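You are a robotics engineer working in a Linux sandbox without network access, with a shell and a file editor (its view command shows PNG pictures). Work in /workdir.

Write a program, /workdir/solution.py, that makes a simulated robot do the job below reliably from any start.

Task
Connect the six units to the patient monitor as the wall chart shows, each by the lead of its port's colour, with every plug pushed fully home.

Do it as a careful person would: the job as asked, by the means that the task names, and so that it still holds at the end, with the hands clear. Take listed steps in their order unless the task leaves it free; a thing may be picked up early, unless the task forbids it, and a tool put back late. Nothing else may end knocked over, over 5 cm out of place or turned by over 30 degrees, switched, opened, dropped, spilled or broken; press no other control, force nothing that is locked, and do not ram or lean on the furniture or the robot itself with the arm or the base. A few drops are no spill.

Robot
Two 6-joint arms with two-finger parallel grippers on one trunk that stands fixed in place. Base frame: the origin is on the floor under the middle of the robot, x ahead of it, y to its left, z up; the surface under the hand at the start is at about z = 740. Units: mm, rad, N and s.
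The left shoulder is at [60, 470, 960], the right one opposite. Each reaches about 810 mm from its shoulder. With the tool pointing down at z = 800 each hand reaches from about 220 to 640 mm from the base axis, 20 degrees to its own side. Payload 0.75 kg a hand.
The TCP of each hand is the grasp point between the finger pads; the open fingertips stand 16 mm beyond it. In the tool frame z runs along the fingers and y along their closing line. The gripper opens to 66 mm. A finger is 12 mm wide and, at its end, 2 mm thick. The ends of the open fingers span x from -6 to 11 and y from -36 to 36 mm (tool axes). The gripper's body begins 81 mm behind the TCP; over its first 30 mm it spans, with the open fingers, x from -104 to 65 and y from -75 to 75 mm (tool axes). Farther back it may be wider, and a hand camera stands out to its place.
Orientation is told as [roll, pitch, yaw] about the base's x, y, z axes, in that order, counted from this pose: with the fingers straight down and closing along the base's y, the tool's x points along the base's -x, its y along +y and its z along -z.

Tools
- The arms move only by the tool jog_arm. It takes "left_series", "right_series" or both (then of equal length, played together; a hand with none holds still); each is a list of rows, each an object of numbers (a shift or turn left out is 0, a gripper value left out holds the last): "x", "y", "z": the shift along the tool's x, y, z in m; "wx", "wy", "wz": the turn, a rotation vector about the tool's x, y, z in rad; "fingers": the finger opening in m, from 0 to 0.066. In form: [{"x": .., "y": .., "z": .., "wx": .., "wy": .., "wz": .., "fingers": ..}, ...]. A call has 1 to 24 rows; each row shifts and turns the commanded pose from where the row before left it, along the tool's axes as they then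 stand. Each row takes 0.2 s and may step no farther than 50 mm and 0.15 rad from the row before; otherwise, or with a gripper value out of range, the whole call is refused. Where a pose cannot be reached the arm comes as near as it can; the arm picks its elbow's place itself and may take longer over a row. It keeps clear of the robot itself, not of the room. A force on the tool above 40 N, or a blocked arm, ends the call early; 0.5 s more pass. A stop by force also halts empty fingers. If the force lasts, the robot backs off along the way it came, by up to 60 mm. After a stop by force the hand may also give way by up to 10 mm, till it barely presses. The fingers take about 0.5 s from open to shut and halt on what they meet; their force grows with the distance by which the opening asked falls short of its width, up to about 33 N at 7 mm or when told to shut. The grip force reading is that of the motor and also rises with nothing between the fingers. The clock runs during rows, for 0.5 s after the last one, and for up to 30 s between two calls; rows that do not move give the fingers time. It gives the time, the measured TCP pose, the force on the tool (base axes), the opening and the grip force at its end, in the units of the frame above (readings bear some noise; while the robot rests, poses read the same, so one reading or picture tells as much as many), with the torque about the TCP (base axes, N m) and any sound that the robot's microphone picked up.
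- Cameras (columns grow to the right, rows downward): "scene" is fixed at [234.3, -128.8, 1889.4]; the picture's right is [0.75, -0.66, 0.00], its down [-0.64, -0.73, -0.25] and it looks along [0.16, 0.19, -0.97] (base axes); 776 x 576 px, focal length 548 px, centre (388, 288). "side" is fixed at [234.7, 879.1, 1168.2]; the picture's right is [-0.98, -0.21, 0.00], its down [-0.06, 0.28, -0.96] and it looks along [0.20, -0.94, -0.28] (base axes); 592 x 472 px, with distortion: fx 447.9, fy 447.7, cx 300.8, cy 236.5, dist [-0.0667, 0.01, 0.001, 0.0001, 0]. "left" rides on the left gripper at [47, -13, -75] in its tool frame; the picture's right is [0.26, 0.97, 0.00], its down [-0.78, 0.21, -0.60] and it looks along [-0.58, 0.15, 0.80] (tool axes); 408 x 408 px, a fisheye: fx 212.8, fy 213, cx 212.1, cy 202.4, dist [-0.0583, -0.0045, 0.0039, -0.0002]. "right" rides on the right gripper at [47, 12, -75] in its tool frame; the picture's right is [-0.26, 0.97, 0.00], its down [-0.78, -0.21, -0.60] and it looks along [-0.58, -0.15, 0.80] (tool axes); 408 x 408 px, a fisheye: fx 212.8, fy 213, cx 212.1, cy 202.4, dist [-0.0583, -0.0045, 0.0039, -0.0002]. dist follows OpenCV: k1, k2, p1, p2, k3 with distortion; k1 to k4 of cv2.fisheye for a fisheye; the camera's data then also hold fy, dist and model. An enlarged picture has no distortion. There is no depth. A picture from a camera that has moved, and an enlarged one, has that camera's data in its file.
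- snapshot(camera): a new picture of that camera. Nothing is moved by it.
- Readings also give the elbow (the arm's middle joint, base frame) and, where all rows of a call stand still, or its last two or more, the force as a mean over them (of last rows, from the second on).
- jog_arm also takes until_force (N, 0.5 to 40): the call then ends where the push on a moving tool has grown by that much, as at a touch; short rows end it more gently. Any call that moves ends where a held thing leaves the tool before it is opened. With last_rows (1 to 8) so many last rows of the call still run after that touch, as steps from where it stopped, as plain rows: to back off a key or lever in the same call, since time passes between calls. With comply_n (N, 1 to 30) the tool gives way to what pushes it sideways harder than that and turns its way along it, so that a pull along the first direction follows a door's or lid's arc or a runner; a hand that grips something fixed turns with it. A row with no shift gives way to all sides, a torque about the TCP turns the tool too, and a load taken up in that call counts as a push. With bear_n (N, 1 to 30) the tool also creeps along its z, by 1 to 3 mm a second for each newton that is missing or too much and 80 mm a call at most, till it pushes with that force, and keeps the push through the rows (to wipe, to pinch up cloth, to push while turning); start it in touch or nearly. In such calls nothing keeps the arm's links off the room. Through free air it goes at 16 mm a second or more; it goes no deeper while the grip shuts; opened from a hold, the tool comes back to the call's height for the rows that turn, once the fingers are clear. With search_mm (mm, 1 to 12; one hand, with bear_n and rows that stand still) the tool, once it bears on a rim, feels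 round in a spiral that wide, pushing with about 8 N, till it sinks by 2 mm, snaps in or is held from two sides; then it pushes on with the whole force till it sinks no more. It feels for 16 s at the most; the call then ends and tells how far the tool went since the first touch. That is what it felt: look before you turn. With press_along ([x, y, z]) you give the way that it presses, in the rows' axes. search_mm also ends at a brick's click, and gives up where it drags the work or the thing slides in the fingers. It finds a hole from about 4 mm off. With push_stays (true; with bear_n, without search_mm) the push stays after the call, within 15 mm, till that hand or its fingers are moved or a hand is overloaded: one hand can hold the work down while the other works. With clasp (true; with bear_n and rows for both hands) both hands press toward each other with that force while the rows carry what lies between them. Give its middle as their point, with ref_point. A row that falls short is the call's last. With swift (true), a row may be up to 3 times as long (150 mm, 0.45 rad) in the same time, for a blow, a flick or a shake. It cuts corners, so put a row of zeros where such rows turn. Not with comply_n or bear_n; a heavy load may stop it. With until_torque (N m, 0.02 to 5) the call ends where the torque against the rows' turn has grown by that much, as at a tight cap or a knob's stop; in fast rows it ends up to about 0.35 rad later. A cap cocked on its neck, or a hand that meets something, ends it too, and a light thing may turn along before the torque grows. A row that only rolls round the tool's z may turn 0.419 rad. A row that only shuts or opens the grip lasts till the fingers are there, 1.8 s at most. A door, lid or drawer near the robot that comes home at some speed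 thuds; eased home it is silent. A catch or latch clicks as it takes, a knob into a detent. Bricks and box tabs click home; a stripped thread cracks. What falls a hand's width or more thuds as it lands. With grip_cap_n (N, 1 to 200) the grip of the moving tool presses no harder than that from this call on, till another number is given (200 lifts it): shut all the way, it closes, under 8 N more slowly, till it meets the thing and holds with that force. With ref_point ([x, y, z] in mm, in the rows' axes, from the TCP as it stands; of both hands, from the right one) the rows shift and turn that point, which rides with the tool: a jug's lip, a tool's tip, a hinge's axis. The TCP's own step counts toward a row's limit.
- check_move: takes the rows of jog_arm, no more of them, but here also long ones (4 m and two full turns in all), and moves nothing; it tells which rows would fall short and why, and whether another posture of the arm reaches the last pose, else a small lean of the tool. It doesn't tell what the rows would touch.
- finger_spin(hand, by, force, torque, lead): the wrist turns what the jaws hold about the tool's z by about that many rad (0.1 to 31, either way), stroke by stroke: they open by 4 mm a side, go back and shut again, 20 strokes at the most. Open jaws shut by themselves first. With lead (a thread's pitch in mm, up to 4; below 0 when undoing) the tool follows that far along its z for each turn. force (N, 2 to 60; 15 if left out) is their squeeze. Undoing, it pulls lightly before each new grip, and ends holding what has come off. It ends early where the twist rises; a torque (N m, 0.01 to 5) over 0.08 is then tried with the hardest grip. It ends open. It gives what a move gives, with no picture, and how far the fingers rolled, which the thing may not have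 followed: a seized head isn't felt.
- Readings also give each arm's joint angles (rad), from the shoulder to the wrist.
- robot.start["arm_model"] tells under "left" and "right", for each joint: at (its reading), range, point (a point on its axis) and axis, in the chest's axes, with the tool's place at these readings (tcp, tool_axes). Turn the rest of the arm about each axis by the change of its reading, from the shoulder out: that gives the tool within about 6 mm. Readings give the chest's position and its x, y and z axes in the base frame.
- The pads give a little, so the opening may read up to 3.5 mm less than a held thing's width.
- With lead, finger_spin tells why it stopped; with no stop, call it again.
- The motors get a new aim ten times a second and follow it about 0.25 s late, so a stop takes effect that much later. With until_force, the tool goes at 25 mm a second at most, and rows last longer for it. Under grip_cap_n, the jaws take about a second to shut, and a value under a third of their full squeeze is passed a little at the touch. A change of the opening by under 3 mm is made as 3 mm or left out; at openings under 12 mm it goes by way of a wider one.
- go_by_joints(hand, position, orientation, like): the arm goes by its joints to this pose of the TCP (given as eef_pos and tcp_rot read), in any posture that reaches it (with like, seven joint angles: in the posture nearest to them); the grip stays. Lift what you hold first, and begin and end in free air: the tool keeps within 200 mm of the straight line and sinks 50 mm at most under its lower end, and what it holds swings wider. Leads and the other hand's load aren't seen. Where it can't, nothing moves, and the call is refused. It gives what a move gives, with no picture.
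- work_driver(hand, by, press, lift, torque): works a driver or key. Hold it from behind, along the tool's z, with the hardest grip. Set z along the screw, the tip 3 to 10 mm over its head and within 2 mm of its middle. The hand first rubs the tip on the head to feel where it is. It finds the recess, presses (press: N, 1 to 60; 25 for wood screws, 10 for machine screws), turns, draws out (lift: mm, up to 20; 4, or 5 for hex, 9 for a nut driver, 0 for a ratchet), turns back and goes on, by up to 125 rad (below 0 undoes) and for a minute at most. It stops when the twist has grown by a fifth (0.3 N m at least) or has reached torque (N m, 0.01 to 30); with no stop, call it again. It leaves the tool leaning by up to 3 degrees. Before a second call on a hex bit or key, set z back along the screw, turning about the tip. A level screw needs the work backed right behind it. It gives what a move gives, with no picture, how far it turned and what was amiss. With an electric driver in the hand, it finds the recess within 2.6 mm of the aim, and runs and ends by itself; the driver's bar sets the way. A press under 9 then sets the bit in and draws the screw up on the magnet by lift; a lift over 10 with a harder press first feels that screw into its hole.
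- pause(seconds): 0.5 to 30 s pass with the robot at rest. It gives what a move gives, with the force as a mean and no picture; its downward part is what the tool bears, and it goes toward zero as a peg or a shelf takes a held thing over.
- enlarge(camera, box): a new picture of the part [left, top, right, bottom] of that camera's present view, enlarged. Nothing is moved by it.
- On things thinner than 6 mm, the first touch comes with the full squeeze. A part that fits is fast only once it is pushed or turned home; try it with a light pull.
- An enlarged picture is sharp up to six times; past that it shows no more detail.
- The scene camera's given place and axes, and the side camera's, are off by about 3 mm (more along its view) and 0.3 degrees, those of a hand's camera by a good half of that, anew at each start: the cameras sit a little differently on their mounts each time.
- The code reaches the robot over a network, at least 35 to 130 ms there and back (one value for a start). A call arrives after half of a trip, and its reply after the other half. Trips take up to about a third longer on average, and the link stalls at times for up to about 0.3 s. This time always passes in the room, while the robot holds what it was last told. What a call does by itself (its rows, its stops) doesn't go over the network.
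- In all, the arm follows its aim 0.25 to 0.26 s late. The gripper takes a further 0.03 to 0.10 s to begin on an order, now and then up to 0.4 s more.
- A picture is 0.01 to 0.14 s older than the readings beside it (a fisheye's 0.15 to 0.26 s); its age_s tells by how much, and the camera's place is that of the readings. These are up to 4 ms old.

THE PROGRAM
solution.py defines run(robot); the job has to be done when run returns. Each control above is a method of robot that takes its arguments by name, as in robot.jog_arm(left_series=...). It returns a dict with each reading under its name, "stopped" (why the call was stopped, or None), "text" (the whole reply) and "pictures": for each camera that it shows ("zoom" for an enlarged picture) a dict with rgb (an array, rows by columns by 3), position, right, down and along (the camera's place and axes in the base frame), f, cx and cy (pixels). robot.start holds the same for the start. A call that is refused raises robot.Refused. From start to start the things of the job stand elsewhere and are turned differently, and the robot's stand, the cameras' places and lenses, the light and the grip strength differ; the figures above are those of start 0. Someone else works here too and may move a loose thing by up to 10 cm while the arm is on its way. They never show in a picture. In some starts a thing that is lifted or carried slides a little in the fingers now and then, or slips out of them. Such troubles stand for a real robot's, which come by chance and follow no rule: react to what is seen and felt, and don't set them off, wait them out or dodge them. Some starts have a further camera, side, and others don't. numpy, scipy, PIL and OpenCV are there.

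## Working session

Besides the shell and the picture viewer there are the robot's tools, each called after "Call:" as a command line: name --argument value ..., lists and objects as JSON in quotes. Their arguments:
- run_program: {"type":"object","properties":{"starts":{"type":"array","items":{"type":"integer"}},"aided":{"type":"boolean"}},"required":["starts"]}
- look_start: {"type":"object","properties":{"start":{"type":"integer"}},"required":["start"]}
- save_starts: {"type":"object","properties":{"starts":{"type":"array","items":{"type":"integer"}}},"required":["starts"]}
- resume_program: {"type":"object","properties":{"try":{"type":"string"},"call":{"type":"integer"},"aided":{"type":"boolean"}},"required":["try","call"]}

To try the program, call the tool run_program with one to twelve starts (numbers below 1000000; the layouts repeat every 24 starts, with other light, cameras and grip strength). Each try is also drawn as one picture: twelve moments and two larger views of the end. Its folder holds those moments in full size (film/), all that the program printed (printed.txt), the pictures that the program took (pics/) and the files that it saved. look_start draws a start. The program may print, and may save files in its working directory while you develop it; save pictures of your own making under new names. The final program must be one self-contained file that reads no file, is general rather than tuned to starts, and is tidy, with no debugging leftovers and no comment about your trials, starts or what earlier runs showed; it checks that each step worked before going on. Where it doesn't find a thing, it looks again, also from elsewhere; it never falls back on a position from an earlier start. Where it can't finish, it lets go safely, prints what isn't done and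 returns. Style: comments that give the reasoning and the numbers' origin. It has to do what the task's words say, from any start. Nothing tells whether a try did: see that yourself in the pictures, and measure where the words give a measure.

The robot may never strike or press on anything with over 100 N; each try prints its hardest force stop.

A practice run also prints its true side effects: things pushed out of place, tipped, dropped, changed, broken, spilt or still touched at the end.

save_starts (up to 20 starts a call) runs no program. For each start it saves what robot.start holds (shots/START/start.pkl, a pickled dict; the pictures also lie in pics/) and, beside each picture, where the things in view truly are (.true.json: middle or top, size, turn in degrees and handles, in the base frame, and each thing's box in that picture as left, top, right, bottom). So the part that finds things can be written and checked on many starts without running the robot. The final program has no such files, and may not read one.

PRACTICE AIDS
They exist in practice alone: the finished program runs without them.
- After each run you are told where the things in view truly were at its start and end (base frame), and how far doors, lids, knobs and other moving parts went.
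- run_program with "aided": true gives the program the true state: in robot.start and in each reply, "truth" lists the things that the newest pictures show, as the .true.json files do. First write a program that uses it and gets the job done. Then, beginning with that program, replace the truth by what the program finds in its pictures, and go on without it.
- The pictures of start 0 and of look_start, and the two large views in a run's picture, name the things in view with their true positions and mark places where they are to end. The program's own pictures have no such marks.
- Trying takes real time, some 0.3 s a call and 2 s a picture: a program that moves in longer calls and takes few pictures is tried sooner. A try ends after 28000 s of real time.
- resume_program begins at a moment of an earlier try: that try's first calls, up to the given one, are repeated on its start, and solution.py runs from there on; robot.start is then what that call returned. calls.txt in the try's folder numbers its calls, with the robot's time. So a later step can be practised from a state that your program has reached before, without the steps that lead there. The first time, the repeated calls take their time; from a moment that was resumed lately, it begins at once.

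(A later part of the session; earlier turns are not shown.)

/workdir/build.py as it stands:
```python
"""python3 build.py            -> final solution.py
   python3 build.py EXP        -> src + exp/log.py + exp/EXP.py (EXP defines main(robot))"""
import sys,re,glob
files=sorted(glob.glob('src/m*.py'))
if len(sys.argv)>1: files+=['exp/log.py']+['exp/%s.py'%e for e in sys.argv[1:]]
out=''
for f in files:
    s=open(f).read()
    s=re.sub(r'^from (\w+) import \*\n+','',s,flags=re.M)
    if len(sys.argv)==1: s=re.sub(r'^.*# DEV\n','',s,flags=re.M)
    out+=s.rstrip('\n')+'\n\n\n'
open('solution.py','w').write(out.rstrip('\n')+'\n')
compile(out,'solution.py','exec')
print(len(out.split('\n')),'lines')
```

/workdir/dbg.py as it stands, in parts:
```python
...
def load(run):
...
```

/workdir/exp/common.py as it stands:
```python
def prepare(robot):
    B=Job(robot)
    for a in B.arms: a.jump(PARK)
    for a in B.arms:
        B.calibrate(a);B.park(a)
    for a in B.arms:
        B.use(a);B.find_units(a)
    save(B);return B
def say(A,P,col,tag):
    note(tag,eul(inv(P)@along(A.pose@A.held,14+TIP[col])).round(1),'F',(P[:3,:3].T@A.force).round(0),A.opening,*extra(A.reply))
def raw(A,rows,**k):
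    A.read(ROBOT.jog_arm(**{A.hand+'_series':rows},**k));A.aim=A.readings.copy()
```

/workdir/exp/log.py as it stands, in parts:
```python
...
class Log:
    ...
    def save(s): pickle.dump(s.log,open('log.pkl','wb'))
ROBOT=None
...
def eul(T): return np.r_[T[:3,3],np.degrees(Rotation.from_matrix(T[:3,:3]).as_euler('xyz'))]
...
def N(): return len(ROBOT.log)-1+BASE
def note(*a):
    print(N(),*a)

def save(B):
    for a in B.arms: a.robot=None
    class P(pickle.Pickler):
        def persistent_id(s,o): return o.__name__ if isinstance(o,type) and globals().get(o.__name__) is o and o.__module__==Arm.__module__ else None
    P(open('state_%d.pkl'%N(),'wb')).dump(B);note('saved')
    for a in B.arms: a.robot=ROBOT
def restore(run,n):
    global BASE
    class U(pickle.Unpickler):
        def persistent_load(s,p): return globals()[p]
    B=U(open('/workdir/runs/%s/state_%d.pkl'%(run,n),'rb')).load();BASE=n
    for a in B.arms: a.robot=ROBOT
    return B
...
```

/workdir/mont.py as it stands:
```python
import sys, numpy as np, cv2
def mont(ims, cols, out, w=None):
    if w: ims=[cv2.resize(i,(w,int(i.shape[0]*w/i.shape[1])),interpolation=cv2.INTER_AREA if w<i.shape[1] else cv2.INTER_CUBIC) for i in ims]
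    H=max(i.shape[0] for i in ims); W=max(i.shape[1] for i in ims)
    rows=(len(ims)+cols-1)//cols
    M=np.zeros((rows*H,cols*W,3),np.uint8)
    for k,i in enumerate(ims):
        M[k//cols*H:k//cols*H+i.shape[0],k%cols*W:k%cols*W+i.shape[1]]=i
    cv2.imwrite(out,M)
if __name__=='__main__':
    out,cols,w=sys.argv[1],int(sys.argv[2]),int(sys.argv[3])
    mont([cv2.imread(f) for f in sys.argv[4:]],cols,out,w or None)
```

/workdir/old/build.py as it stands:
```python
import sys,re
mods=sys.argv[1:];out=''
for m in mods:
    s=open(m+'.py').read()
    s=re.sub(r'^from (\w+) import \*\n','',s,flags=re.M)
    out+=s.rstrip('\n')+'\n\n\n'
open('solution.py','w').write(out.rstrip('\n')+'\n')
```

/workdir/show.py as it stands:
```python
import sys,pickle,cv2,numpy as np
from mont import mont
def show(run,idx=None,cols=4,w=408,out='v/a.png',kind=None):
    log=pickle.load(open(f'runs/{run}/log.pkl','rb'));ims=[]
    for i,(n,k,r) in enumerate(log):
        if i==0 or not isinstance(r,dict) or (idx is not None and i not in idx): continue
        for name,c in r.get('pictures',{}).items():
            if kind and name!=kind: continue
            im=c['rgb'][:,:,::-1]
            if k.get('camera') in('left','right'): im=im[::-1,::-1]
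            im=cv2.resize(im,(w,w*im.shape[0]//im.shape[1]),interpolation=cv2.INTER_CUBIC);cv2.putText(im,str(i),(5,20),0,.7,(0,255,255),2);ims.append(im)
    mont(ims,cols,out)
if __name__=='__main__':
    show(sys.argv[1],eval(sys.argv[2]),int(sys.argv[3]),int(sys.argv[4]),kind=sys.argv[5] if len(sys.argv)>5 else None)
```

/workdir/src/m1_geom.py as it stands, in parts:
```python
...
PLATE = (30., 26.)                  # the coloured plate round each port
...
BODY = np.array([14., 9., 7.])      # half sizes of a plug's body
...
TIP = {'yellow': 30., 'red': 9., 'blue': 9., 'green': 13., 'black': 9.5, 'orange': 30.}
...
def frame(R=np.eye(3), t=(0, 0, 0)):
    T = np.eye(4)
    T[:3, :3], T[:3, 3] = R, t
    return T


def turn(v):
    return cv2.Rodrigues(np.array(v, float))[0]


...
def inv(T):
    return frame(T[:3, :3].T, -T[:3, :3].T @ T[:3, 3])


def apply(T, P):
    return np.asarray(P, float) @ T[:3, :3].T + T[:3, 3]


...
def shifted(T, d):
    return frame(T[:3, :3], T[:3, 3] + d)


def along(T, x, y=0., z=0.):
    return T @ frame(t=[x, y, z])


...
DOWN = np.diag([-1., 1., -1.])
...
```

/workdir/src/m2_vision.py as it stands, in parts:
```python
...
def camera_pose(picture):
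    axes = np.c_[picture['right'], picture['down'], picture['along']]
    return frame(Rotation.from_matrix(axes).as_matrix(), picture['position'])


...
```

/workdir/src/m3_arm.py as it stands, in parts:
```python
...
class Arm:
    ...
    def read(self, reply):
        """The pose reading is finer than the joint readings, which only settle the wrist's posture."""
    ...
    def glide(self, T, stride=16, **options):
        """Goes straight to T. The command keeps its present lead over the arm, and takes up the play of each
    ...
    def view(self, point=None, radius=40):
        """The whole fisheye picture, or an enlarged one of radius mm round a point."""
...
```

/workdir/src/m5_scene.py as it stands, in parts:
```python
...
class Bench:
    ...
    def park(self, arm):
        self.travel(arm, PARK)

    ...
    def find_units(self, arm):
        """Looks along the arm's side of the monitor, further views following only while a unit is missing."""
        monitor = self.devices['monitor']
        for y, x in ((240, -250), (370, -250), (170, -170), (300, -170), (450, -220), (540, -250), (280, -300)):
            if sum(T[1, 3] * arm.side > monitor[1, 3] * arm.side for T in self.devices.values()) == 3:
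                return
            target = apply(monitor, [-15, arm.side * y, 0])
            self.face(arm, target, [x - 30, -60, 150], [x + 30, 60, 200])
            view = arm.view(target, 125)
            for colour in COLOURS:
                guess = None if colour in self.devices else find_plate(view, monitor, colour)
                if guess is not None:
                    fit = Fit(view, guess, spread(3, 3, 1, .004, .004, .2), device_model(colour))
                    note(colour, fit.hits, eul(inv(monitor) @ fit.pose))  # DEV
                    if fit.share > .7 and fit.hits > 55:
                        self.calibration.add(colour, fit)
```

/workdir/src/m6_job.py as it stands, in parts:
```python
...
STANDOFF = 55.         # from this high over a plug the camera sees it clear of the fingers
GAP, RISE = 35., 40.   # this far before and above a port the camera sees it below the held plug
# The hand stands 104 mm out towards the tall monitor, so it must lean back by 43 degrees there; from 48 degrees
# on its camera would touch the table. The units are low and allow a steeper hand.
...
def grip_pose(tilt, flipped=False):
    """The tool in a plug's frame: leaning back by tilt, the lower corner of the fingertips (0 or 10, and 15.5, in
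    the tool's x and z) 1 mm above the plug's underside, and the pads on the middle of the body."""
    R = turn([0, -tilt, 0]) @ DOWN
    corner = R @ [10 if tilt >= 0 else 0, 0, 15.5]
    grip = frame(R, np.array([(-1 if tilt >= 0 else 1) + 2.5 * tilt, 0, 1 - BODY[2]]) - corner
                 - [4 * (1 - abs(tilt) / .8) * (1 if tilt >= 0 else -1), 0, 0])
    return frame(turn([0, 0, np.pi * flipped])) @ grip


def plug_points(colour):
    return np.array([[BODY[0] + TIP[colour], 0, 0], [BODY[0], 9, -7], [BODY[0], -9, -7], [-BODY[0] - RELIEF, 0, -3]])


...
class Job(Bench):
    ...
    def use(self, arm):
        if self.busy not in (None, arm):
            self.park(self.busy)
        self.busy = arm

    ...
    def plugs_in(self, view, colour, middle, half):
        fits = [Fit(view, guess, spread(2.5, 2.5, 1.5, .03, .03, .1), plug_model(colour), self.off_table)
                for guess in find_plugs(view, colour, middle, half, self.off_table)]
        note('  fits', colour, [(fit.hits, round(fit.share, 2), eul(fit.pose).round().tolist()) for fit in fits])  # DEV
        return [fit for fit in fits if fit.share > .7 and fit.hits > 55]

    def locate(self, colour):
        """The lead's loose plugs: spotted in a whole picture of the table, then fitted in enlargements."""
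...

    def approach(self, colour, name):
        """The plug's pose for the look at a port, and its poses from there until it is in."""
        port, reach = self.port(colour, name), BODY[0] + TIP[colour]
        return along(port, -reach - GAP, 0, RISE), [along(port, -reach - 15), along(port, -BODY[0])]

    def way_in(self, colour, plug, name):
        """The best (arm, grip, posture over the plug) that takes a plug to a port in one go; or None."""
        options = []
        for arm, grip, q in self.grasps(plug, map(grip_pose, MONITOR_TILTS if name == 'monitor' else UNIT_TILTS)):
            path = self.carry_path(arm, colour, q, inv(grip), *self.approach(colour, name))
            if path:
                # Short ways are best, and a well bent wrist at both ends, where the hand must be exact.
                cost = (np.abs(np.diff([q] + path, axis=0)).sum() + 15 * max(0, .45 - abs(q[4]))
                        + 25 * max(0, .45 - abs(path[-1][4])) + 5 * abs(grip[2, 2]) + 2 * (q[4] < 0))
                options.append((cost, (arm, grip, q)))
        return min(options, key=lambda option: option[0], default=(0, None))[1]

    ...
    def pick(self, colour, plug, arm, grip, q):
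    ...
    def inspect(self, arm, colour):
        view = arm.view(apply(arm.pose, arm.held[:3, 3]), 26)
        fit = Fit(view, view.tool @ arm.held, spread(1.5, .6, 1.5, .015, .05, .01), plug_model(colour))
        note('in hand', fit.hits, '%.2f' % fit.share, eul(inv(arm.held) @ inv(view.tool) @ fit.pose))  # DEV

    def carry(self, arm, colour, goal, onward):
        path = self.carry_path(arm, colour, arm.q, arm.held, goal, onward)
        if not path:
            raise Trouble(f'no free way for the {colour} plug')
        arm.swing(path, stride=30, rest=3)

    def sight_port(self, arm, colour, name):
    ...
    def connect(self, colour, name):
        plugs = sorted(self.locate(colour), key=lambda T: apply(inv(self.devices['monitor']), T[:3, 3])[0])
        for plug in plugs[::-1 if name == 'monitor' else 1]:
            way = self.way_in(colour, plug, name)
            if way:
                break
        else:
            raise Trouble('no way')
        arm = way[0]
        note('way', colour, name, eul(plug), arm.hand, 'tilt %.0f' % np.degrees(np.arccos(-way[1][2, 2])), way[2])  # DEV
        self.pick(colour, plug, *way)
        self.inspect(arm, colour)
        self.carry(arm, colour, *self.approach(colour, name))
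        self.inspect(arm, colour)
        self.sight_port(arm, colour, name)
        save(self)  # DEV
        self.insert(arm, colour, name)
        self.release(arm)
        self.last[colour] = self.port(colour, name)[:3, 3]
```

```bash
cd /workdir && python3 - <<'E'
s=open('src/m6_job.py').read()
old=s[s.index('    """The tool in a plug\'s frame: leaning'):s.index("def plug_points")]
new='''    """The tool in a plug's frame: leaning back by tilt, the middle of the pads on the middle of the body, and the
    lower corner of the fingertips 1 mm above the plug's underside."""
    R = turn([0, 0, np.pi * flipped]) @ turn([0, -tilt, 0]) @ DOWN
    pad, *corners = np.array([[5, 0, 8], [0, 0, 15.5], [10, 0, 15.5]]) @ R.T
    return frame(R, [-.8 - pad[0], 0, 1 - BODY[2] - min(corner[2] for corner in corners)])


'''
open('src/m6_job.py','w').write(s.replace(old,new))
E
python3 build.py common e7
```

```text
1259 lines
```

Call:
run_program --starts '[0]'

```text
start 0: the program crashed; ended at 115 s after 51 calls; force stops 0; side effects: none; picture: runs/019_start0/film.png
truly, at the start (base frame, mm): red lead middle [367.0, 210.0, 743.0]; red plug middle [372.0, 341.0, 747.0], turned -7.0 degrees; red plug middle [417.0, 335.0, 747.0], turned -7.0 degrees; blue lead middle [457.0, 209.0, 744.0]; blue plug middle [462.0, 339.0, 747.0], turned -21.0 degrees; blue plug middle [505.0, 323.0, 747.0], turned -21.0 degrees; yellow lead middle [385.0, 20.0, 743.0]; yellow plug middle [348.0, 116.0, 747.0], turned 8.0 degrees; yellow plug middle [394.0, 123.0, 747.0], turned 8.0 degrees; orange lead middle [486.0, 119.0, 743.0]; orange plug middle [439.0, 27.0, 747.0], turned 166.0 degrees; orange plug middle [483.0, 16.0, 747.0], turned 166.0 degrees;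 green lead middle [263.0, -135.0, 743.0]; green plug middle [282.0, -263.0, 747.0], turned -161.0 degrees; green plug middle [325.0, -248.0, 747.0], turned -161.0 degrees; black lead middle [415.0, -226.0, 743.0]
truly, at the end (base frame, mm): red lead middle [367.0, 210.0, 743.0]; red plug middle [372.0, 341.0, 747.0], turned -7.0 degrees; red plug middle [417.0, 335.0, 747.0], turned -7.0 degrees; blue lead middle [457.0, 209.0, 744.0]; blue plug middle [462.0, 339.0, 747.0], turned -21.0 degrees; blue plug middle [505.0, 323.0, 747.0], turned -21.0 degrees; yellow lead middle [385.0, 20.0, 743.0]; yellow plug middle [348.0, 116.0, 747.0], turned 8.0 degrees; yellow plug middle [394.0, 123.0, 747.0], turned 8.0 degrees; orange lead middle [486.0, 119.0, 743.0]; orange plug middle [439.0, 27.0, 747.0], turned 166.0 degrees; orange plug middle [483.0, 16.0, 747.0], turned 166.0 degrees; green lead middle [263.0, -135.0, 743.0]; green plug middle [282.0, -263.0, 747.0], turned -161.0 degrees; green plug middle [325.0, -248.0, 747.0], turned -161.0 degrees; black lead middle [415.0, -226.0, 743.0]
53 -0.16  0.02 -2.19  0.35 -6.83] [538.17  39.38 779.59   0.     0.    -9.15] 739.5873787474238
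25 right [ 1.21  0.    1.83 -0.45  0.8   1.06] 496 0.98 [537.5   39.8  779.51   0.05   0.07  -9.03]
25       [ 1.61 -0.11  0.12 -2.45  0.36 -6.46] [537.74  38.88 779.54   0.     0.    -9.21] 739.5367901591837
28 right [ 1.41  0.97  1.17  1.62 -1.27 -0.03] 433 0.98 [535.69  44.18 780.22   0.42   0.57  -8.52]
28       [ 1.22  0.25 -0.14 -2.46 -0.02 -6.86] [539.03  40.1  779.28   0.     0.    -9.04] 739.2773156724974
31 right [ 0.79  0.36  2.38  2.84  0.94 -2.15] 464 0.98 [541.09  42.29 784.55   0.68  -0.19  -9.01]
31       [ 1.14  0.29 -0.1  -2.63 -0.36 -6.77] [538.53  39.5  779.32   0.     0.    -9.08] 739.320314598197
34 right [ 1.38  0.26  2.24  1.44 -0.85 -1.68] 482 0.97 [538.65  39.41 778.72  -0.07   0.02  -9.24]
34       [ 1.17  0.21  0.01 -2.6  -0.37 -6.73] [538.12  38.99 779.19   0.     0.    -9.15] 739.1889137459717
36 right [ 1.08  0.21  2.12  1.42 -0.46 -2.14] 461 0.94 [538.32  38.47 778.53  -0.01   0.03  -9.26]
36       [ 1.19  0.18  0.04 -2.59 -0.36 -6.74] [538.07  38.89 779.16   0.     0.    -9.16] 739.1552926560296
39 right [ 0.99  0.56  1.18  2.86 -0.8  -1.27] 426 0.99 [538.26  38.92 779.37   0.11  -0.11  -9.27]
39       [ 1.21  0.15  0.09 -2.57 -0.37 -6.72] [537.79  38.63 779.19   0.     0.    -9.2 ] 739.1856577600239
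43 yellow 96 [-16.75 189.94   0.12   0.    -0.01  -1.21]
43 blue 69 [-21.94 286.92   0.44   0.01   0.01   0.31]
43 black 35 [ 61.39 196.05  -0.56   0.    -0.08   3.62]
46 green 96 [ -32.5  -283.43    0.3    -0.01    0.01   -1.39]
46 black 38 [  79.46 -153.92   -0.05    0.     -0.04   -8.62]
46 orange 96 [ -11.95 -192.87    0.54   -0.02   -0.02    0.18]
48 black 96 [ -13.87 -379.61    0.03   -0.     -0.     -7.59]
48 saved
51   fits black [(111, np.float64(0.88), [396.0, -370.0, 747.0, -0.0, 0.0, -112.0]), (112, np.float64(0.87), [354.0, -353.0, 747.0, -1.0, 1.0, -112.0])]
calls 51 real 94 s, in calls 87 s
Traceback (most recent call last):
  File "solution.py", line 1212, in run
    try: main(robot)
         ~~~~^^^^^^^
  File "solution.py", line 1255, in main
    B.connect('black',name);save(B)
    ~~~~~~~~~^^^^^^^^^^^^^^
  File "solution.py", line 1184, in connect
    raise Trouble('no way')
<run_path>.Trouble: no way
```

```bash
cd /workdir && python3 - <<'E'
def sub(f,a,b):
    s=open(f).read();assert a in s,(f,a);open(f,'w').write(s.replace(a,b))
sub('src/m5_scene.py',"if sum(T[1, 3] * arm.side > monitor[1, 3] * arm.side for T in self.devices.values()) == 3:","if sum((T[1, 3] - monitor[1, 3]) * arm.side > 100 for T in self.devices.values()) == 3:")
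sub('exp/log.py',"    print(N(),*a)","    with open('notes.txt','a') as f: print(N(),*a,file=f)")
sub('src/m6_job.py',"(fit.hits, round(fit.share, 2), eul(fit.pose).round().tolist())","(fit.hits, '%.2f' % fit.share, eul(fit.pose).round().astype(int).tolist())")
E
cat > exp/e7.py <<'E'
def main(robot):
    B=restore('019_start0',48)
    for a in B.arms:
        B.use(a);B.find_units(a)
    save(B)
    for name in ('black','monitor'):
        B.connect('black',name);save(B)
    B.park(B.busy)
E
python3 build.py common e7
```

```text
1262 lines
```

Call:
resume_program --try "019_start0" --call 48

```text
start 0: the program crashed; ended at 150 s after 24 calls; force stops 0; side effects: pm black lead a is still touched; picture: runs/020_start0/film.png
truly, at the start (base frame, mm): red lead middle [367.0, 210.0, 743.0]; red plug middle [372.0, 341.0, 747.0], turned -7.0 degrees; red plug middle [417.0, 335.0, 747.0], turned -7.0 degrees; blue lead middle [457.0, 209.0, 744.0]; blue plug middle [462.0, 339.0, 747.0], turned -21.0 degrees; blue plug middle [505.0, 323.0, 747.0], turned -21.0 degrees; yellow lead middle [385.0, 20.0, 743.0]; yellow plug middle [348.0, 116.0, 747.0], turned 8.0 degrees; yellow plug middle [394.0, 123.0, 747.0], turned 8.0 degrees; orange lead middle [486.0, 119.0, 743.0]; orange plug middle [439.0, 27.0, 747.0], turned 166.0 degrees; orange plug middle [483.0, 16.0, 747.0], turned 166.0 degrees; green lead middle [263.0, -135.0, 743.0]; green plug middle [282.0, -263.0, 747.0], turned -161.0 degrees; green plug middle [325.0, -248.0, 747.0], turned -161.0 degrees; black lead middle [415.0, -226.0, 743.0]
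truly, at the end (base frame, mm): red lead middle [367.0, 210.0, 743.0]; red plug middle [372.0, 341.0, 747.0], turned -7.0 degrees; red plug middle [417.0, 335.0, 747.0], turned -7.0 degrees; blue lead middle [457.0, 209.0, 744.0]; blue plug middle [462.0, 339.0, 747.0], turned -21.0 degrees; blue plug middle [505.0, 323.0, 747.0], turned -21.0 degrees; yellow lead middle [385.0, 20.0, 743.0]; yellow plug middle [348.0, 116.0, 747.0], turned 8.0 degrees; yellow plug middle [394.0, 123.0, 747.0], turned 8.0 degrees; orange lead middle [486.0, 119.0, 743.0]; orange plug middle [439.0, 27.0, 747.0], turned 166.0 degrees; orange plug middle [483.0, 16.0, 747.0], turned 166.0 degrees; green lead middle [263.0, -135.0, 743.0]; green plug middle [282.0, -263.0, 747.0], turned -161.0 degrees; green plug middle [325.0, -248.0, 747.0], turned -161.0 degrees; black lead middle [350.0, -233.0, 759.0]
calls 24 real 44 s, in calls 41 s
Traceback (most recent call last):
  File "solution.py", line 1212, in run
    try: main(robot)
         ~~~~^^^^^^^
  File "solution.py", line 1258, in main
    B.connect('black',name);save(B)
    ~~~~~~~~~^^^^^^^^^^^^^^
  File "solution.py", line 1191, in connect
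    self.sight_port(arm, colour, name)
    ~~~~~~~~~~~~~~~^^^^^^^^^^^^^^^^^^^
  File "solution.py", line 1144, in sight_port
    raise Trouble(f'the {colour} port of the {name} was not seen')
<run_path>.Trouble: the black port of the black was not seen
```

```bash
cd /workdir && cat runs/020_start0/notes.txt
```

```text
53 red 96 [-53.05 387.38   0.29  -0.    -0.01  -4.85]
54 saved
57   fits black [(97, '0.85', [396, -370, 747, 0, 1, -112]), (96, '0.84', [354, -352, 747, -1, 1, -112])]
57 way black black [ 353.53 -352.41  747.44   -1.28    0.91 -111.69] right tilt 45 [ 0.63  0.61  1.77 -0.39  1.47  2.76]
60   fits black [(75, '0.96', [354, -353, 745, 0, 0, -112]), (45, '0.38', [350, -365, 745, -1, 0, -112])]
60 standoff 75 [ 0.07  1.06 -1.93  1.13 -1.1  -0.13]
62 near 65 1.00 [-0.    0.07  0.46 -0.02  0.89 -0.33] [ 354.3  -353.19  745.57   -0.17    0.05 -112.12]
65 grip at [ 1.39 -0.79 -0.1   0.24 -0.17 -0.06]
66 shut 16.7 32.9
68 in hand 22 1.00 [ 0.2   0.19  0.06 -0.05 -0.74 -0.02]
71 in hand 24 1.00 [ 0.15  0.36  0.01  0.01 -3.    0.08]
72 port 22 1.00 [-1.47 -0.26 -0.17 -0.01  0.    0.23]
```

```bash
cd /workdir && python3 show.py 020_start0 None 5 320
```

```text
(no output)
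```

View /workdir/v/a.png

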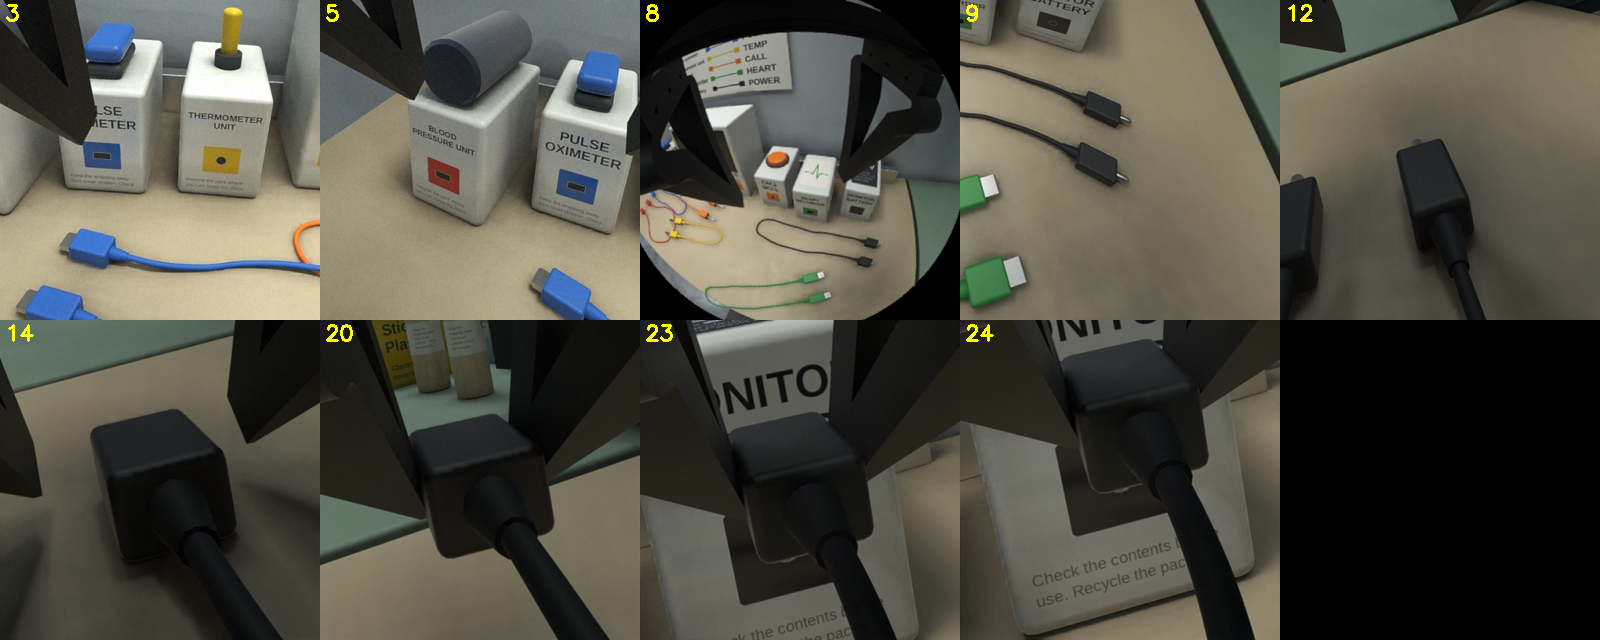

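```bash
cd /workdir && python3 - <<'E'
def sub(f,a,b):
    s=open(f).read();assert a in s,(f,a);open(f,'w').write(s.replace(a,b))
f='src/m6_job.py'
sub(f,"GAP, RISE = 35., 40.   # this far before and above a port the camera sees it below the held plug\n","GAP = 25.              # between tip and device while the port is sighted\n")
sub(f,'''    def approach(self, colour, name):
        """The plug's pose for the look at a port, and its poses from there until it is in."""
        port, reach = self.port(colour, name), BODY[0] + TIP[colour]
        return along(port, -reach - GAP, 0, RISE), [along(port, -reach - 15), along(port, -BODY[0])]
''','''    def approach(self, arm, held, colour, name):
        """The plug's pose for the look at a port, and its poses from there until it is in. For the look it is held
        so high that the camera sees the plate below it, and a little aside so that the cable passes the plate."""
        port, reach, eye = self.port(colour, name), BODY[0] + TIP[colour], apply(inv(held), arm.mount[:3, 3])
        rise = PLATE[1] / 2 + 3 + BODY[2] + (eye[2] + BODY[2]) * (BODY[0] + reach + GAP) / (-eye[0] - BODY[0])
        return (along(port, -reach - GAP, -6 * np.sign(eye[1]), rise),
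                [along(port, -reach - 18), along(port, -BODY[0])])
''')
sub(f,"inv(grip), *self.approach(colour, name))","inv(grip), *self.approach(arm, inv(grip), colour, name))")
sub(f,"self.carry(arm, colour, *self.approach(colour, name))","self.carry(arm, colour, *self.approach(arm, arm.held, colour, name))")
E
cat > exp/e7.py <<'E'
def main(robot):
    B=restore('020_start0',54)
    for name in ('black','monitor'):
        B.connect('black',name);save(B)
    B.park(B.busy)
E
python3 build.py common e7
```

```text
1262 lines
```

Call:
resume_program --try "020_start0" --call 54

```text
start 0: the program crashed; ended at 171 s after 31 calls; force stops 0; side effects: pm black lead a is still touched; picture: runs/021_start0/film.png
truly, at the start (base frame, mm): red lead middle [367.0, 210.0, 743.0]; red plug middle [372.0, 341.0, 747.0], turned -7.0 degrees; red plug middle [417.0, 335.0, 747.0], turned -7.0 degrees; blue lead middle [457.0, 209.0, 744.0]; blue plug middle [462.0, 339.0, 747.0], turned -21.0 degrees; blue plug middle [505.0, 323.0, 747.0], turned -21.0 degrees; yellow lead middle [385.0, 20.0, 743.0]; yellow plug middle [348.0, 116.0, 747.0], turned 8.0 degrees; yellow plug middle [394.0, 123.0, 747.0], turned 8.0 degrees; orange lead middle [486.0, 119.0, 743.0]; orange plug middle [439.0, 27.0, 747.0], turned 166.0 degrees; orange plug middle [483.0, 16.0, 747.0], turned 166.0 degrees; green lead middle [263.0, -135.0, 743.0]; green plug middle [282.0, -263.0, 747.0], turned -161.0 degrees; green plug middle [325.0, -248.0, 747.0], turned -161.0 degrees; black lead middle [415.0, -226.0, 743.0]
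truly, at the end (base frame, mm): red lead middle [367.0, 210.0, 743.0]; red plug middle [372.0, 341.0, 747.0], turned -7.0 degrees; red plug middle [417.0, 335.0, 747.0], turned -7.0 degrees; blue lead middle [457.0, 209.0, 744.0]; blue plug middle [462.0, 339.0, 747.0], turned -21.0 degrees; blue plug middle [505.0, 323.0, 747.0], turned -21.0 degrees; yellow lead middle [385.0, 20.0, 743.0]; yellow plug middle [348.0, 116.0, 747.0], turned 8.0 degrees; yellow plug middle [394.0, 123.0, 747.0], turned 8.0 degrees; orange lead middle [486.0, 119.0, 743.0]; orange plug middle [439.0, 27.0, 747.0], turned 166.0 degrees; orange plug middle [483.0, 16.0, 747.0], turned 166.0 degrees; green lead middle [263.0, -135.0, 743.0]; green plug middle [282.0, -263.0, 747.0], turned -161.0 degrees; green plug middle [325.0, -248.0, 747.0], turned -161.0 degrees; black lead middle [360.0, -243.0, 751.0]
calls 31 real 77 s, in calls 74 s
Traceback (most recent call last):
  File "solution.py", line 1215, in run
    try: main(robot)
         ~~~~^^^^^^^
  File "solution.py", line 1258, in main
    B.connect('black',name);save(B)
    ~~~~~~~~~^^^^^^^^^^^^^^
  File "solution.py", line 1196, in connect
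    self.insert(arm, colour, name)
    ~~~~~~~~~~~^^^^^^^^^^^^^^^^^^^
  File "solution.py", line 1172, in insert
    raise Trouble(f'the {colour} plug did not go into the {name}')
<run_path>.Trouble: the black plug did not go into the black
```

```bash
cd /workdir && cat runs/021_start0/notes.txt
```

```text
57   fits black [(97, '0.85', [396, -369, 747, -1, 1, -112]), (96, '0.84', [354, -352, 747, -1, 1, -112])]
57 way black black [ 353.57 -352.17  747.4    -1.3     0.94 -111.52] right tilt 45 [ 0.63  0.61  1.77 -0.39  1.47  2.76]
60   fits black [(76, '0.97', [354, -353, 746, 0, 0, -112]), (18, '0.24', [350, -364, 746, 0, -1, -111])]
60 standoff 76 [ 0.38  0.97 -1.87  0.98 -0.94 -0.38]
62 near 65 0.98 [-0.07  0.11  0.34 -0.03  0.57 -0.21] [ 354.22 -353.13  745.5    -0.39   -0.04 -112.1 ]
63 grip at [ 0.03  0.86  0.24  0.16  0.01 -0.02]
64 shut 16.7 33.1
66 in hand 21 1.00 [ 0.55  0.3   0.45  0.11 -0.77 -0.06]
69 in hand 23 1.00 [ 0.39  0.37  0.36  0.09 -2.78  0.2 ]
70 port 72 1.00 [-1.57 -0.11  0.22  0.01  0.03  0.04]
70 saved
71 at [-17.2  -0.1   2.2   0.4  -0.1  -0.2] F [-4. -5.  3.] 16.7
72 at [-7.2 -0.4 -1.2 -0.1  0.1 -0.2] F [-4. -4.  3.] 16.7
73 at [-4.6 -0.1 -0.5 -0.2  0.1 -0. ] F [-2. -0. -5.] 16.7
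74 push [ 0.5  0.7  0.4 -0.2  0.1  0.1] F [-4. -4.  3.] 16.7
75 push [ 2.4  0.6 -2.  -0.3  0.4  0. ] F [-7. -6.  3.] 16.7
76 push [ 4.3  0.6 -2.2 -0.2  0.5 -0. ] F [-13.  -8.   8.] 16.7
77 push [ 6.1  0.7 -2.1 -0.3  0.6 -0. ] F [-18. -10.  12.] 16.7
78 push [ 8.   2.1 -2.5 -0.2  0.8  0.3] F [-17. -10.  10.] 16.7
79 push [ 9.1  2.8 -2.9 -0.2  0.8  0.4] F [-20. -10.  11.] 16.7
80 push [10.4  3.8 -3.  -0.1  0.9  0.4] F [-19.  -9.  12.] 16.7
81 push [15.5  4.8 -3.6 -0.1  0.9  0.8] F [-11.  -4.   4.] 16.7
82 push [16.9  4.9 -3.9 -0.1  1.   0.7] F [-17.  -7.   8.] 16.7
83 push [17.1  4.8 -4.  -0.1  1.   0.7] F [-23. -11.  12.] 16.7
84 push [17.1  5.1 -4.2 -0.1  1.1  0.8] F [-28. -14.  16.] 16.7
85 push [17.   5.1 -4.3 -0.2  1.1  0.8] F [-31. -15.  19.] 17.0
```

```bash
cd /workdir && cat > exp/e8.py <<'E'
def main(robot):
    B=restore('021_start0',70);A=B.arms[1];A.read(robot.start)
    P=B.port('black','black');A.view(apply(P,[15,0,0]),26)
    for cam in ('scene','side'):
        c=robot.start['pictures'].get(cam) or pickle.load(open('/workdir/shots/0/start.pkl','rb'))['pictures'][cam]
        X=apply(inv(camera_pose(c)),apply(P,[10,0,0]));u,v=X[:2]/X[2]*c['f']+[c['cx'],c['cy']]
        robot.enlarge(camera=cam,box=[int(u-50),int(v-40),int(u+50),int(v+40)])
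E
python3 build.py common e8
```

```text
1264 lines
```

Call:
resume_program --try "021_start0" --call 85

```text
start 0: the program ran to its end; ended at 171 s after 3 calls; force stops 1, the hardest at 40 N; side effects: pm black lead a is still touched; picture: runs/022_start0/film.png
truly, at the start (base frame, mm): red lead middle [367.0, 210.0, 743.0]; red plug middle [372.0, 341.0, 747.0], turned -7.0 degrees; red plug middle [417.0, 335.0, 747.0], turned -7.0 degrees; blue lead middle [457.0, 209.0, 744.0]; blue plug middle [462.0, 339.0, 747.0], turned -21.0 degrees; blue plug middle [505.0, 323.0, 747.0], turned -21.0 degrees; yellow lead middle [385.0, 20.0, 743.0]; yellow plug middle [348.0, 116.0, 747.0], turned 8.0 degrees; yellow plug middle [394.0, 123.0, 747.0], turned 8.0 degrees; orange lead middle [486.0, 119.0, 743.0]; orange plug middle [439.0, 27.0, 747.0], turned 166.0 degrees; orange plug middle [483.0, 16.0, 747.0], turned 166.0 degrees; green lead middle [263.0, -135.0, 743.0]; green plug middle [282.0, -263.0, 747.0], turned -161.0 degrees; green plug middle [325.0, -248.0, 747.0], turned -161.0 degrees; black lead middle [415.0, -226.0, 743.0]
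truly, at the end (base frame, mm): red lead middle [367.0, 210.0, 743.0]; red plug middle [372.0, 341.0, 747.0], turned -7.0 degrees; red plug middle [417.0, 335.0, 747.0], turned -7.0 degrees; blue lead middle [457.0, 209.0, 744.0]; blue plug middle [462.0, 339.0, 747.0], turned -21.0 degrees; blue plug middle [505.0, 323.0, 747.0], turned -21.0 degrees; yellow lead middle [385.0, 20.0, 743.0]; yellow plug middle [348.0, 116.0, 747.0], turned 8.0 degrees; yellow plug middle [394.0, 123.0, 747.0], turned 8.0 degrees; orange lead middle [486.0, 119.0, 743.0]; orange plug middle [439.0, 27.0, 747.0], turned 166.0 degrees; orange plug middle [483.0, 16.0, 747.0], turned 166.0 degrees; green lead middle [263.0, -135.0, 743.0]; green plug middle [282.0, -263.0, 747.0], turned -161.0 degrees; green plug middle [325.0, -248.0, 747.0], turned -161.0 degrees; black lead middle [362.0, -241.0, 751.0]
calls 3 real 2 s, in calls 2 s
```

```bash
cd /workdir && python3 show.py 022_start0 None 3 540
```

```text
(no output)
```

View /workdir/v/a.png

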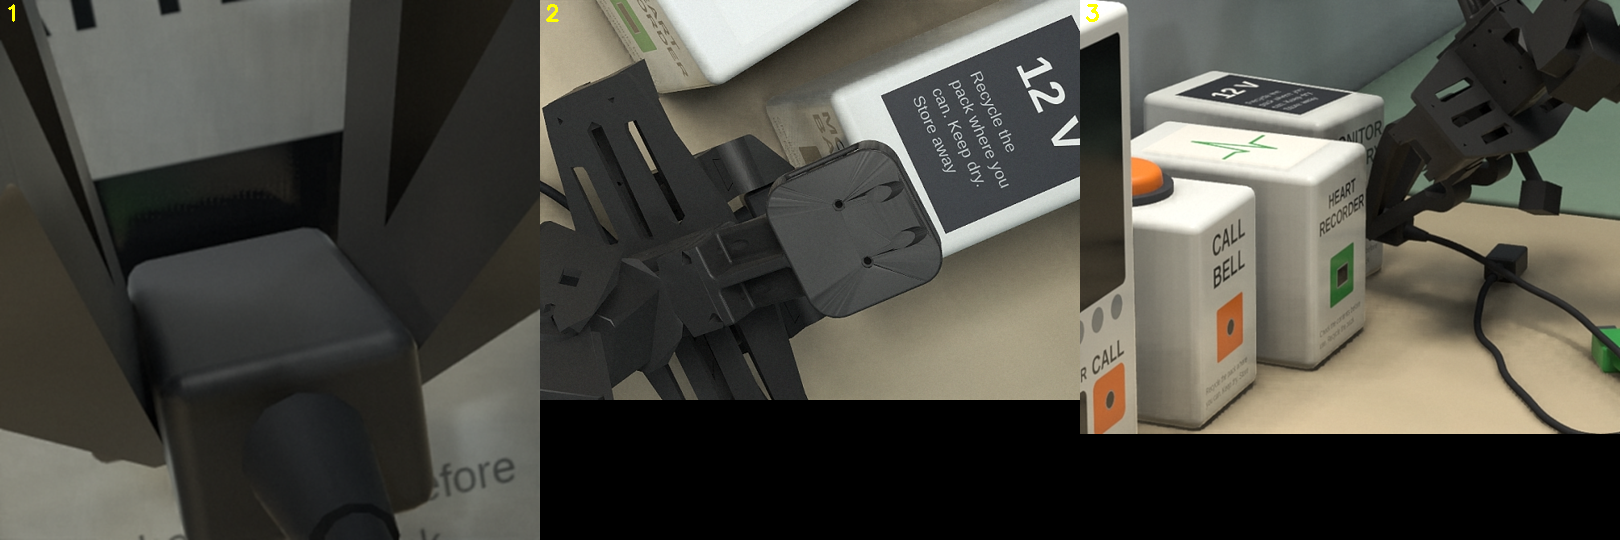

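```bash
cd /workdir; cut -c1-150 runs/016_start0/printed.txt | head -40
```

```text
64 back [-11.37   3.87  -3.     0.12   0.05   0.27] F [ 9.27 -8.42 -5.6 ] 16.7 []
65 at [-9.31 -0.46  1.86  0.02  0.07  0.01] F [-6.09  6.3   3.3 ] 16.7 []
66 at [-5.83 -1.21  1.94 -0.31 -0.02 -0.32] F [-6.93  7.08  3.9 ] 16.7 []
67 at [-4.78  0.23 -0.02  0.25 -0.03 -0.04] F [-6.16  6.7   4.1 ] 16.7 []
68 at [-2.59 -1.15  0.21 -0.04 -0.06  0.18] F [-7.06  6.65  4.4 ] 16.7 []
69 at [-2.5  -0.69 -1.27 -0.03  0.01 -0.04] F [-2.3   1.65  2.4 ] 16.7 []
70 fix [-0.44 -0.1   1.11  0.16 -0.08  0.16] F [-4.47  4.44  0.2 ] 16.7 []
71 fix [-2.1   0.39 -2.51 -0.02  0.23 -0.16] F [ 5.16 -4.94 -4.7 ] 16.7 []
72 fix [-0.43  0.47 -0.42  0.17  0.13 -0.24] F [ 0.31  0.56 -5.2 ] 16.7 []
73 saved
74 push [-0.1  -0.72  0.8   0.08  0.04 -0.21] F [-3.17  2.55 -3.96] 16.7 []
75 push [ 0.15 -1.05  1.67  0.04  0.17 -0.14] F [-7.11  5.13 -2.34] 16.7 []
76 push [ 1.09 -0.57  2.44 -0.23  0.32  0.25] F [-10.8    7.92  -1.32] 16.7 []
77 push [ 1.39 -0.52  2.6  -0.38  0.53  0.37] F [-14.89  11.28  -0.57] 16.7 []
78 push [ 1.39 -0.52  2.6  -0.38  0.53  0.37] F [-15.34  11.71  -0.36] 16.7 []
79 push [ 1.9  -0.3   2.32 -0.37  0.78  0.42] F [-18.87  14.07   0.97] 16.7 []
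80 push [ 3.13 -0.18  2.57 -0.38  0.67  0.48] F [-20.91  14.95   2.86] 16.7 []
81 push [ 3.96 -0.45  2.35 -0.3   0.68  0.44] F [-22.32  15.95   3.75] 16.7 []
82 push [ 4.9  -0.18  2.49 -0.25  0.88  0.48] F [-24.79  16.78   4.68] 16.7 []
83 push [ 5.03 -0.25  2.4  -0.25  1.    0.47] F [-27.61  18.68   5.83] 16.7 []
84 push [ 8.21 -0.76  2.37 -0.26  0.8   0.47] F [-21.67  14.69   2.93] 16.7 ['heard: snap']
85 push [ 9.49 -0.83  2.34 -0.11  0.8   0.4 ] F [-25.5   17.34   5.19] 16.7 []
86 push [ 9.55 -0.93  2.17  0.18  1.04  0.22] F [-28.61  19.2    6.16] 16.7 []
87 push [ 9.68 -0.92  2.08  0.27  1.17  0.18] F [-32.19  21.22   8.23] 16.7 []
88 saved
calls 25 real 51 s, in calls 50 s
```

```bash
cd /workdir && cat >> exp/common.py <<'E'
def watch(P,start=0,cam='side'):
    c=pickle.load(open('/workdir/shots/%d/start.pkl'%start,'rb'))['pictures'][cam]
    X=apply(inv(camera_pose(c)),apply(P,[-10,0,0]));u,v=X[:2]/X[2]*c['f']+[c['cx'],c['cy']]
    ROBOT.enlarge(camera=cam,box=[int(u-49),int(v-39),int(u+49),int(v+39)])
def upto(B,col,name):
    plugs=sorted(B.locate(col),key=lambda T:T[0,3])
    for plug in plugs[::-1 if name=='monitor' else 1]:
        way=B.way_in(col,plug,name)
        if way: break
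    A=way[0];B.pick(col,plug,*way);B.inspect(A,col);B.carry(A,col,*B.approach(A,A.held,col,name));B.inspect(A,col);B.sight_port(A,col,name);save(B);return A
E
cat > exp/e8.py <<'E'
def main(robot):
    B=restore('020_start0',54);col='black'
    A=upto(B,col,'monitor');P=B.port(col,'monitor');reach=14+TIP[col]
    for gap in (18,8,4,3,2):
        A.glide(along(P,-reach-gap)@inv(A.held));say(A,P,col,'at')
    save(B);watch(P)
    for i in range(12):
        A.glide(shifted(A.pose,P[:3,0]*1.8),rest=2);say(A,P,col,'push');watch(P)
        if 'snap' in A.reply['text'] or A.force@P[:3,0]<-27: break
    B.inspect(A,col)
E
python3 build.py common e8
```

```text
1277 lines
```

Call:
resume_program --try "020_start0" --call 54

```text
start 0: the program ran to its end; ended at 171 s after 47 calls; force stops 0; side effects: pm black lead a is still touched; picture: runs/023_start0/film.png
truly, at the start (base frame, mm): red lead middle [367.0, 210.0, 743.0]; red plug middle [372.0, 341.0, 747.0], turned -7.0 degrees; red plug middle [417.0, 335.0, 747.0], turned -7.0 degrees; blue lead middle [457.0, 209.0, 744.0]; blue plug middle [462.0, 339.0, 747.0], turned -21.0 degrees; blue plug middle [505.0, 323.0, 747.0], turned -21.0 degrees; yellow lead middle [385.0, 20.0, 743.0]; yellow plug middle [348.0, 116.0, 747.0], turned 8.0 degrees; yellow plug middle [394.0, 123.0, 747.0], turned 8.0 degrees; orange lead middle [486.0, 119.0, 743.0]; orange plug middle [439.0, 27.0, 747.0], turned 166.0 degrees; orange plug middle [483.0, 16.0, 747.0], turned 166.0 degrees; green lead middle [263.0, -135.0, 743.0]; green plug middle [282.0, -263.0, 747.0], turned -161.0 degrees; green plug middle [325.0, -248.0, 747.0], turned -161.0 degrees; black lead middle [415.0, -226.0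, 743.0]
truly, at the end (base frame, mm): red lead middle [367.0, 210.0, 743.0]; red plug middle [372.0, 341.0, 747.0], turned -7.0 degrees; red plug middle [417.0, 335.0, 747.0], turned -7.0 degrees; blue lead middle [457.0, 209.0, 744.0]; blue plug middle [462.0, 339.0, 747.0], turned -21.0 degrees; blue plug middle [505.0, 323.0, 747.0], turned -21.0 degrees; yellow lead middle [385.0, 20.0, 743.0]; yellow plug middle [348.0, 116.0, 747.0], turned 8.0 degrees; yellow plug middle [394.0, 123.0, 747.0], turned 8.0 degrees; orange lead middle [486.0, 119.0, 743.0]; orange plug middle [439.0, 27.0, 747.0], turned 166.0 degrees; orange plug middle [483.0, 16.0, 747.0], turned 166.0 degrees; green lead middle [263.0, -135.0, 743.0]; green plug middle [282.0, -263.0, 747.0], turned -161.0 degrees; green plug middle [325.0, -248.0, 747.0], turned -161.0 degrees; black lead middle [439.0, -127.0, 759.0]
calls 47 real 79 s, in calls 76 s
```

```bash
cd /workdir && tail -n +3 runs/023_start0/notes.txt; cat > strip.py <<'E'
import sys,pickle,cv2,numpy as np
from mont import mont
log=pickle.load(open(f'runs/{sys.argv[1]}/log.pkl','rb'));base=int(sys.argv[2]);x,y,w,h=eval(sys.argv[3]);ims=[]
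for i,(n,k,r) in enumerate(log):
    if k.get('camera')=='side':
        im=r['pictures']['zoom']['rgb'][y:y+h,x:x+w,::-1];im=(255*(im/255)**.6).astype(np.uint8);W=int(sys.argv[5]);im=cv2.resize(im,(W,W*h//w),interpolation=cv2.INTER_CUBIC);cv2.putText(im,str(i+base),(5,20),0,.7,(0,255,255),2);ims.append(im)
mont(ims,int(sys.argv[4]),'v/a.png')
E
python3 strip.py 023_start0 54 "190,150,220,170" 4 400
```

```text
60 standoff 76 [ 0.33  0.43 -2.24  0.98 -0.87 -0.28]
62 near 66 1.00 [ 0.09  0.03  0.36  0.07  0.5  -0.15] [ 354.08 -353.27  745.49   -0.23    0.05 -112.09]
63 grip at [-0.55 -0.25  0.73 -0.12 -0.02  0.5 ]
64 shut 16.7 33.0
66 in hand 23 1.00 [ 0.11  0.12  0.08 -0.34 -0.69  0.03]
69 in hand 7 0.30 [ 0.32  0.18  0.04 -0.1  -0.06 -0.  ]
70 port 175 0.90 [-0.91 -0.3   0.06 -0.07  0.06 -0.05]
70 saved
71 at [-19.1   1.5   2.3  -0.1  -0.    0.4] F [ -5. -11.   3.] 16.7
72 at [-6.4 -1.4 -0.8  0.  -0.2 -0.1] F [ -6. -13.   4.] 16.7
73 at [-5.6  1.2 -0.2  0.2  0.3 -0.1] F [ -5. -15.   4.] 16.7
74 at [-4.4 -2.4 -4.7 -0.9 -0.1  0.6] F [2. 5. 0.] 16.7
75 at [-1.8  2.4  4.3  0.5  0.2 -0.4] F [ -6. -13.   3.] 16.7
75 saved
77 push [ 1.3  1.8  3.9  0.7  0.1 -0.7] F [ -6. -14.   3.] 16.7
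79 push [ 1.3  1.8  3.5  0.6  0.2 -0.7] F [ -6. -13.   3.] 16.7
81 push [ 1.3  4.   3.2  0.6  0.3 -0.5] F [ -8. -16.   3.] 16.7
83 push [ 1.1  4.8  3.5  0.6  0.3 -0.3] F [ -9. -16.   4.] 16.7
85 push [ 1.1  5.1  3.4  0.5  0.4 -0.3] F [-10. -17.   5.] 16.7
87 push [ 1.1  5.1  3.4  0.4  0.3 -0.3] F [-10. -16.   5.] 16.7
89 push [ 1.4  6.5  2.5  0.5  0.5 -0.2] F [-11. -18.   5.] 16.7
91 push [ 1.3  6.9  2.3  0.5  0.6 -0.2] F [-12. -18.   5.] 16.7
93 push [ 1.4  7.5  1.7  0.5  0.6 -0.2] F [-13. -19.   5.] 16.7
95 push [ 1.4  9.2  1.1  0.5  0.7 -0. ] F [-14. -20.   6.] 16.7
97 push [1.5 9.9 0.5 0.4 0.8 0.2] F [-15. -20.   6.] 16.7
99 push [ 1.3 10.7  0.5  0.4  0.9  0.1] F [-16. -21.   6.] 16.7
101 in hand 8 0.35 [ 0.22  0.2   0.02  0.01 -0.74 -0.03]
```

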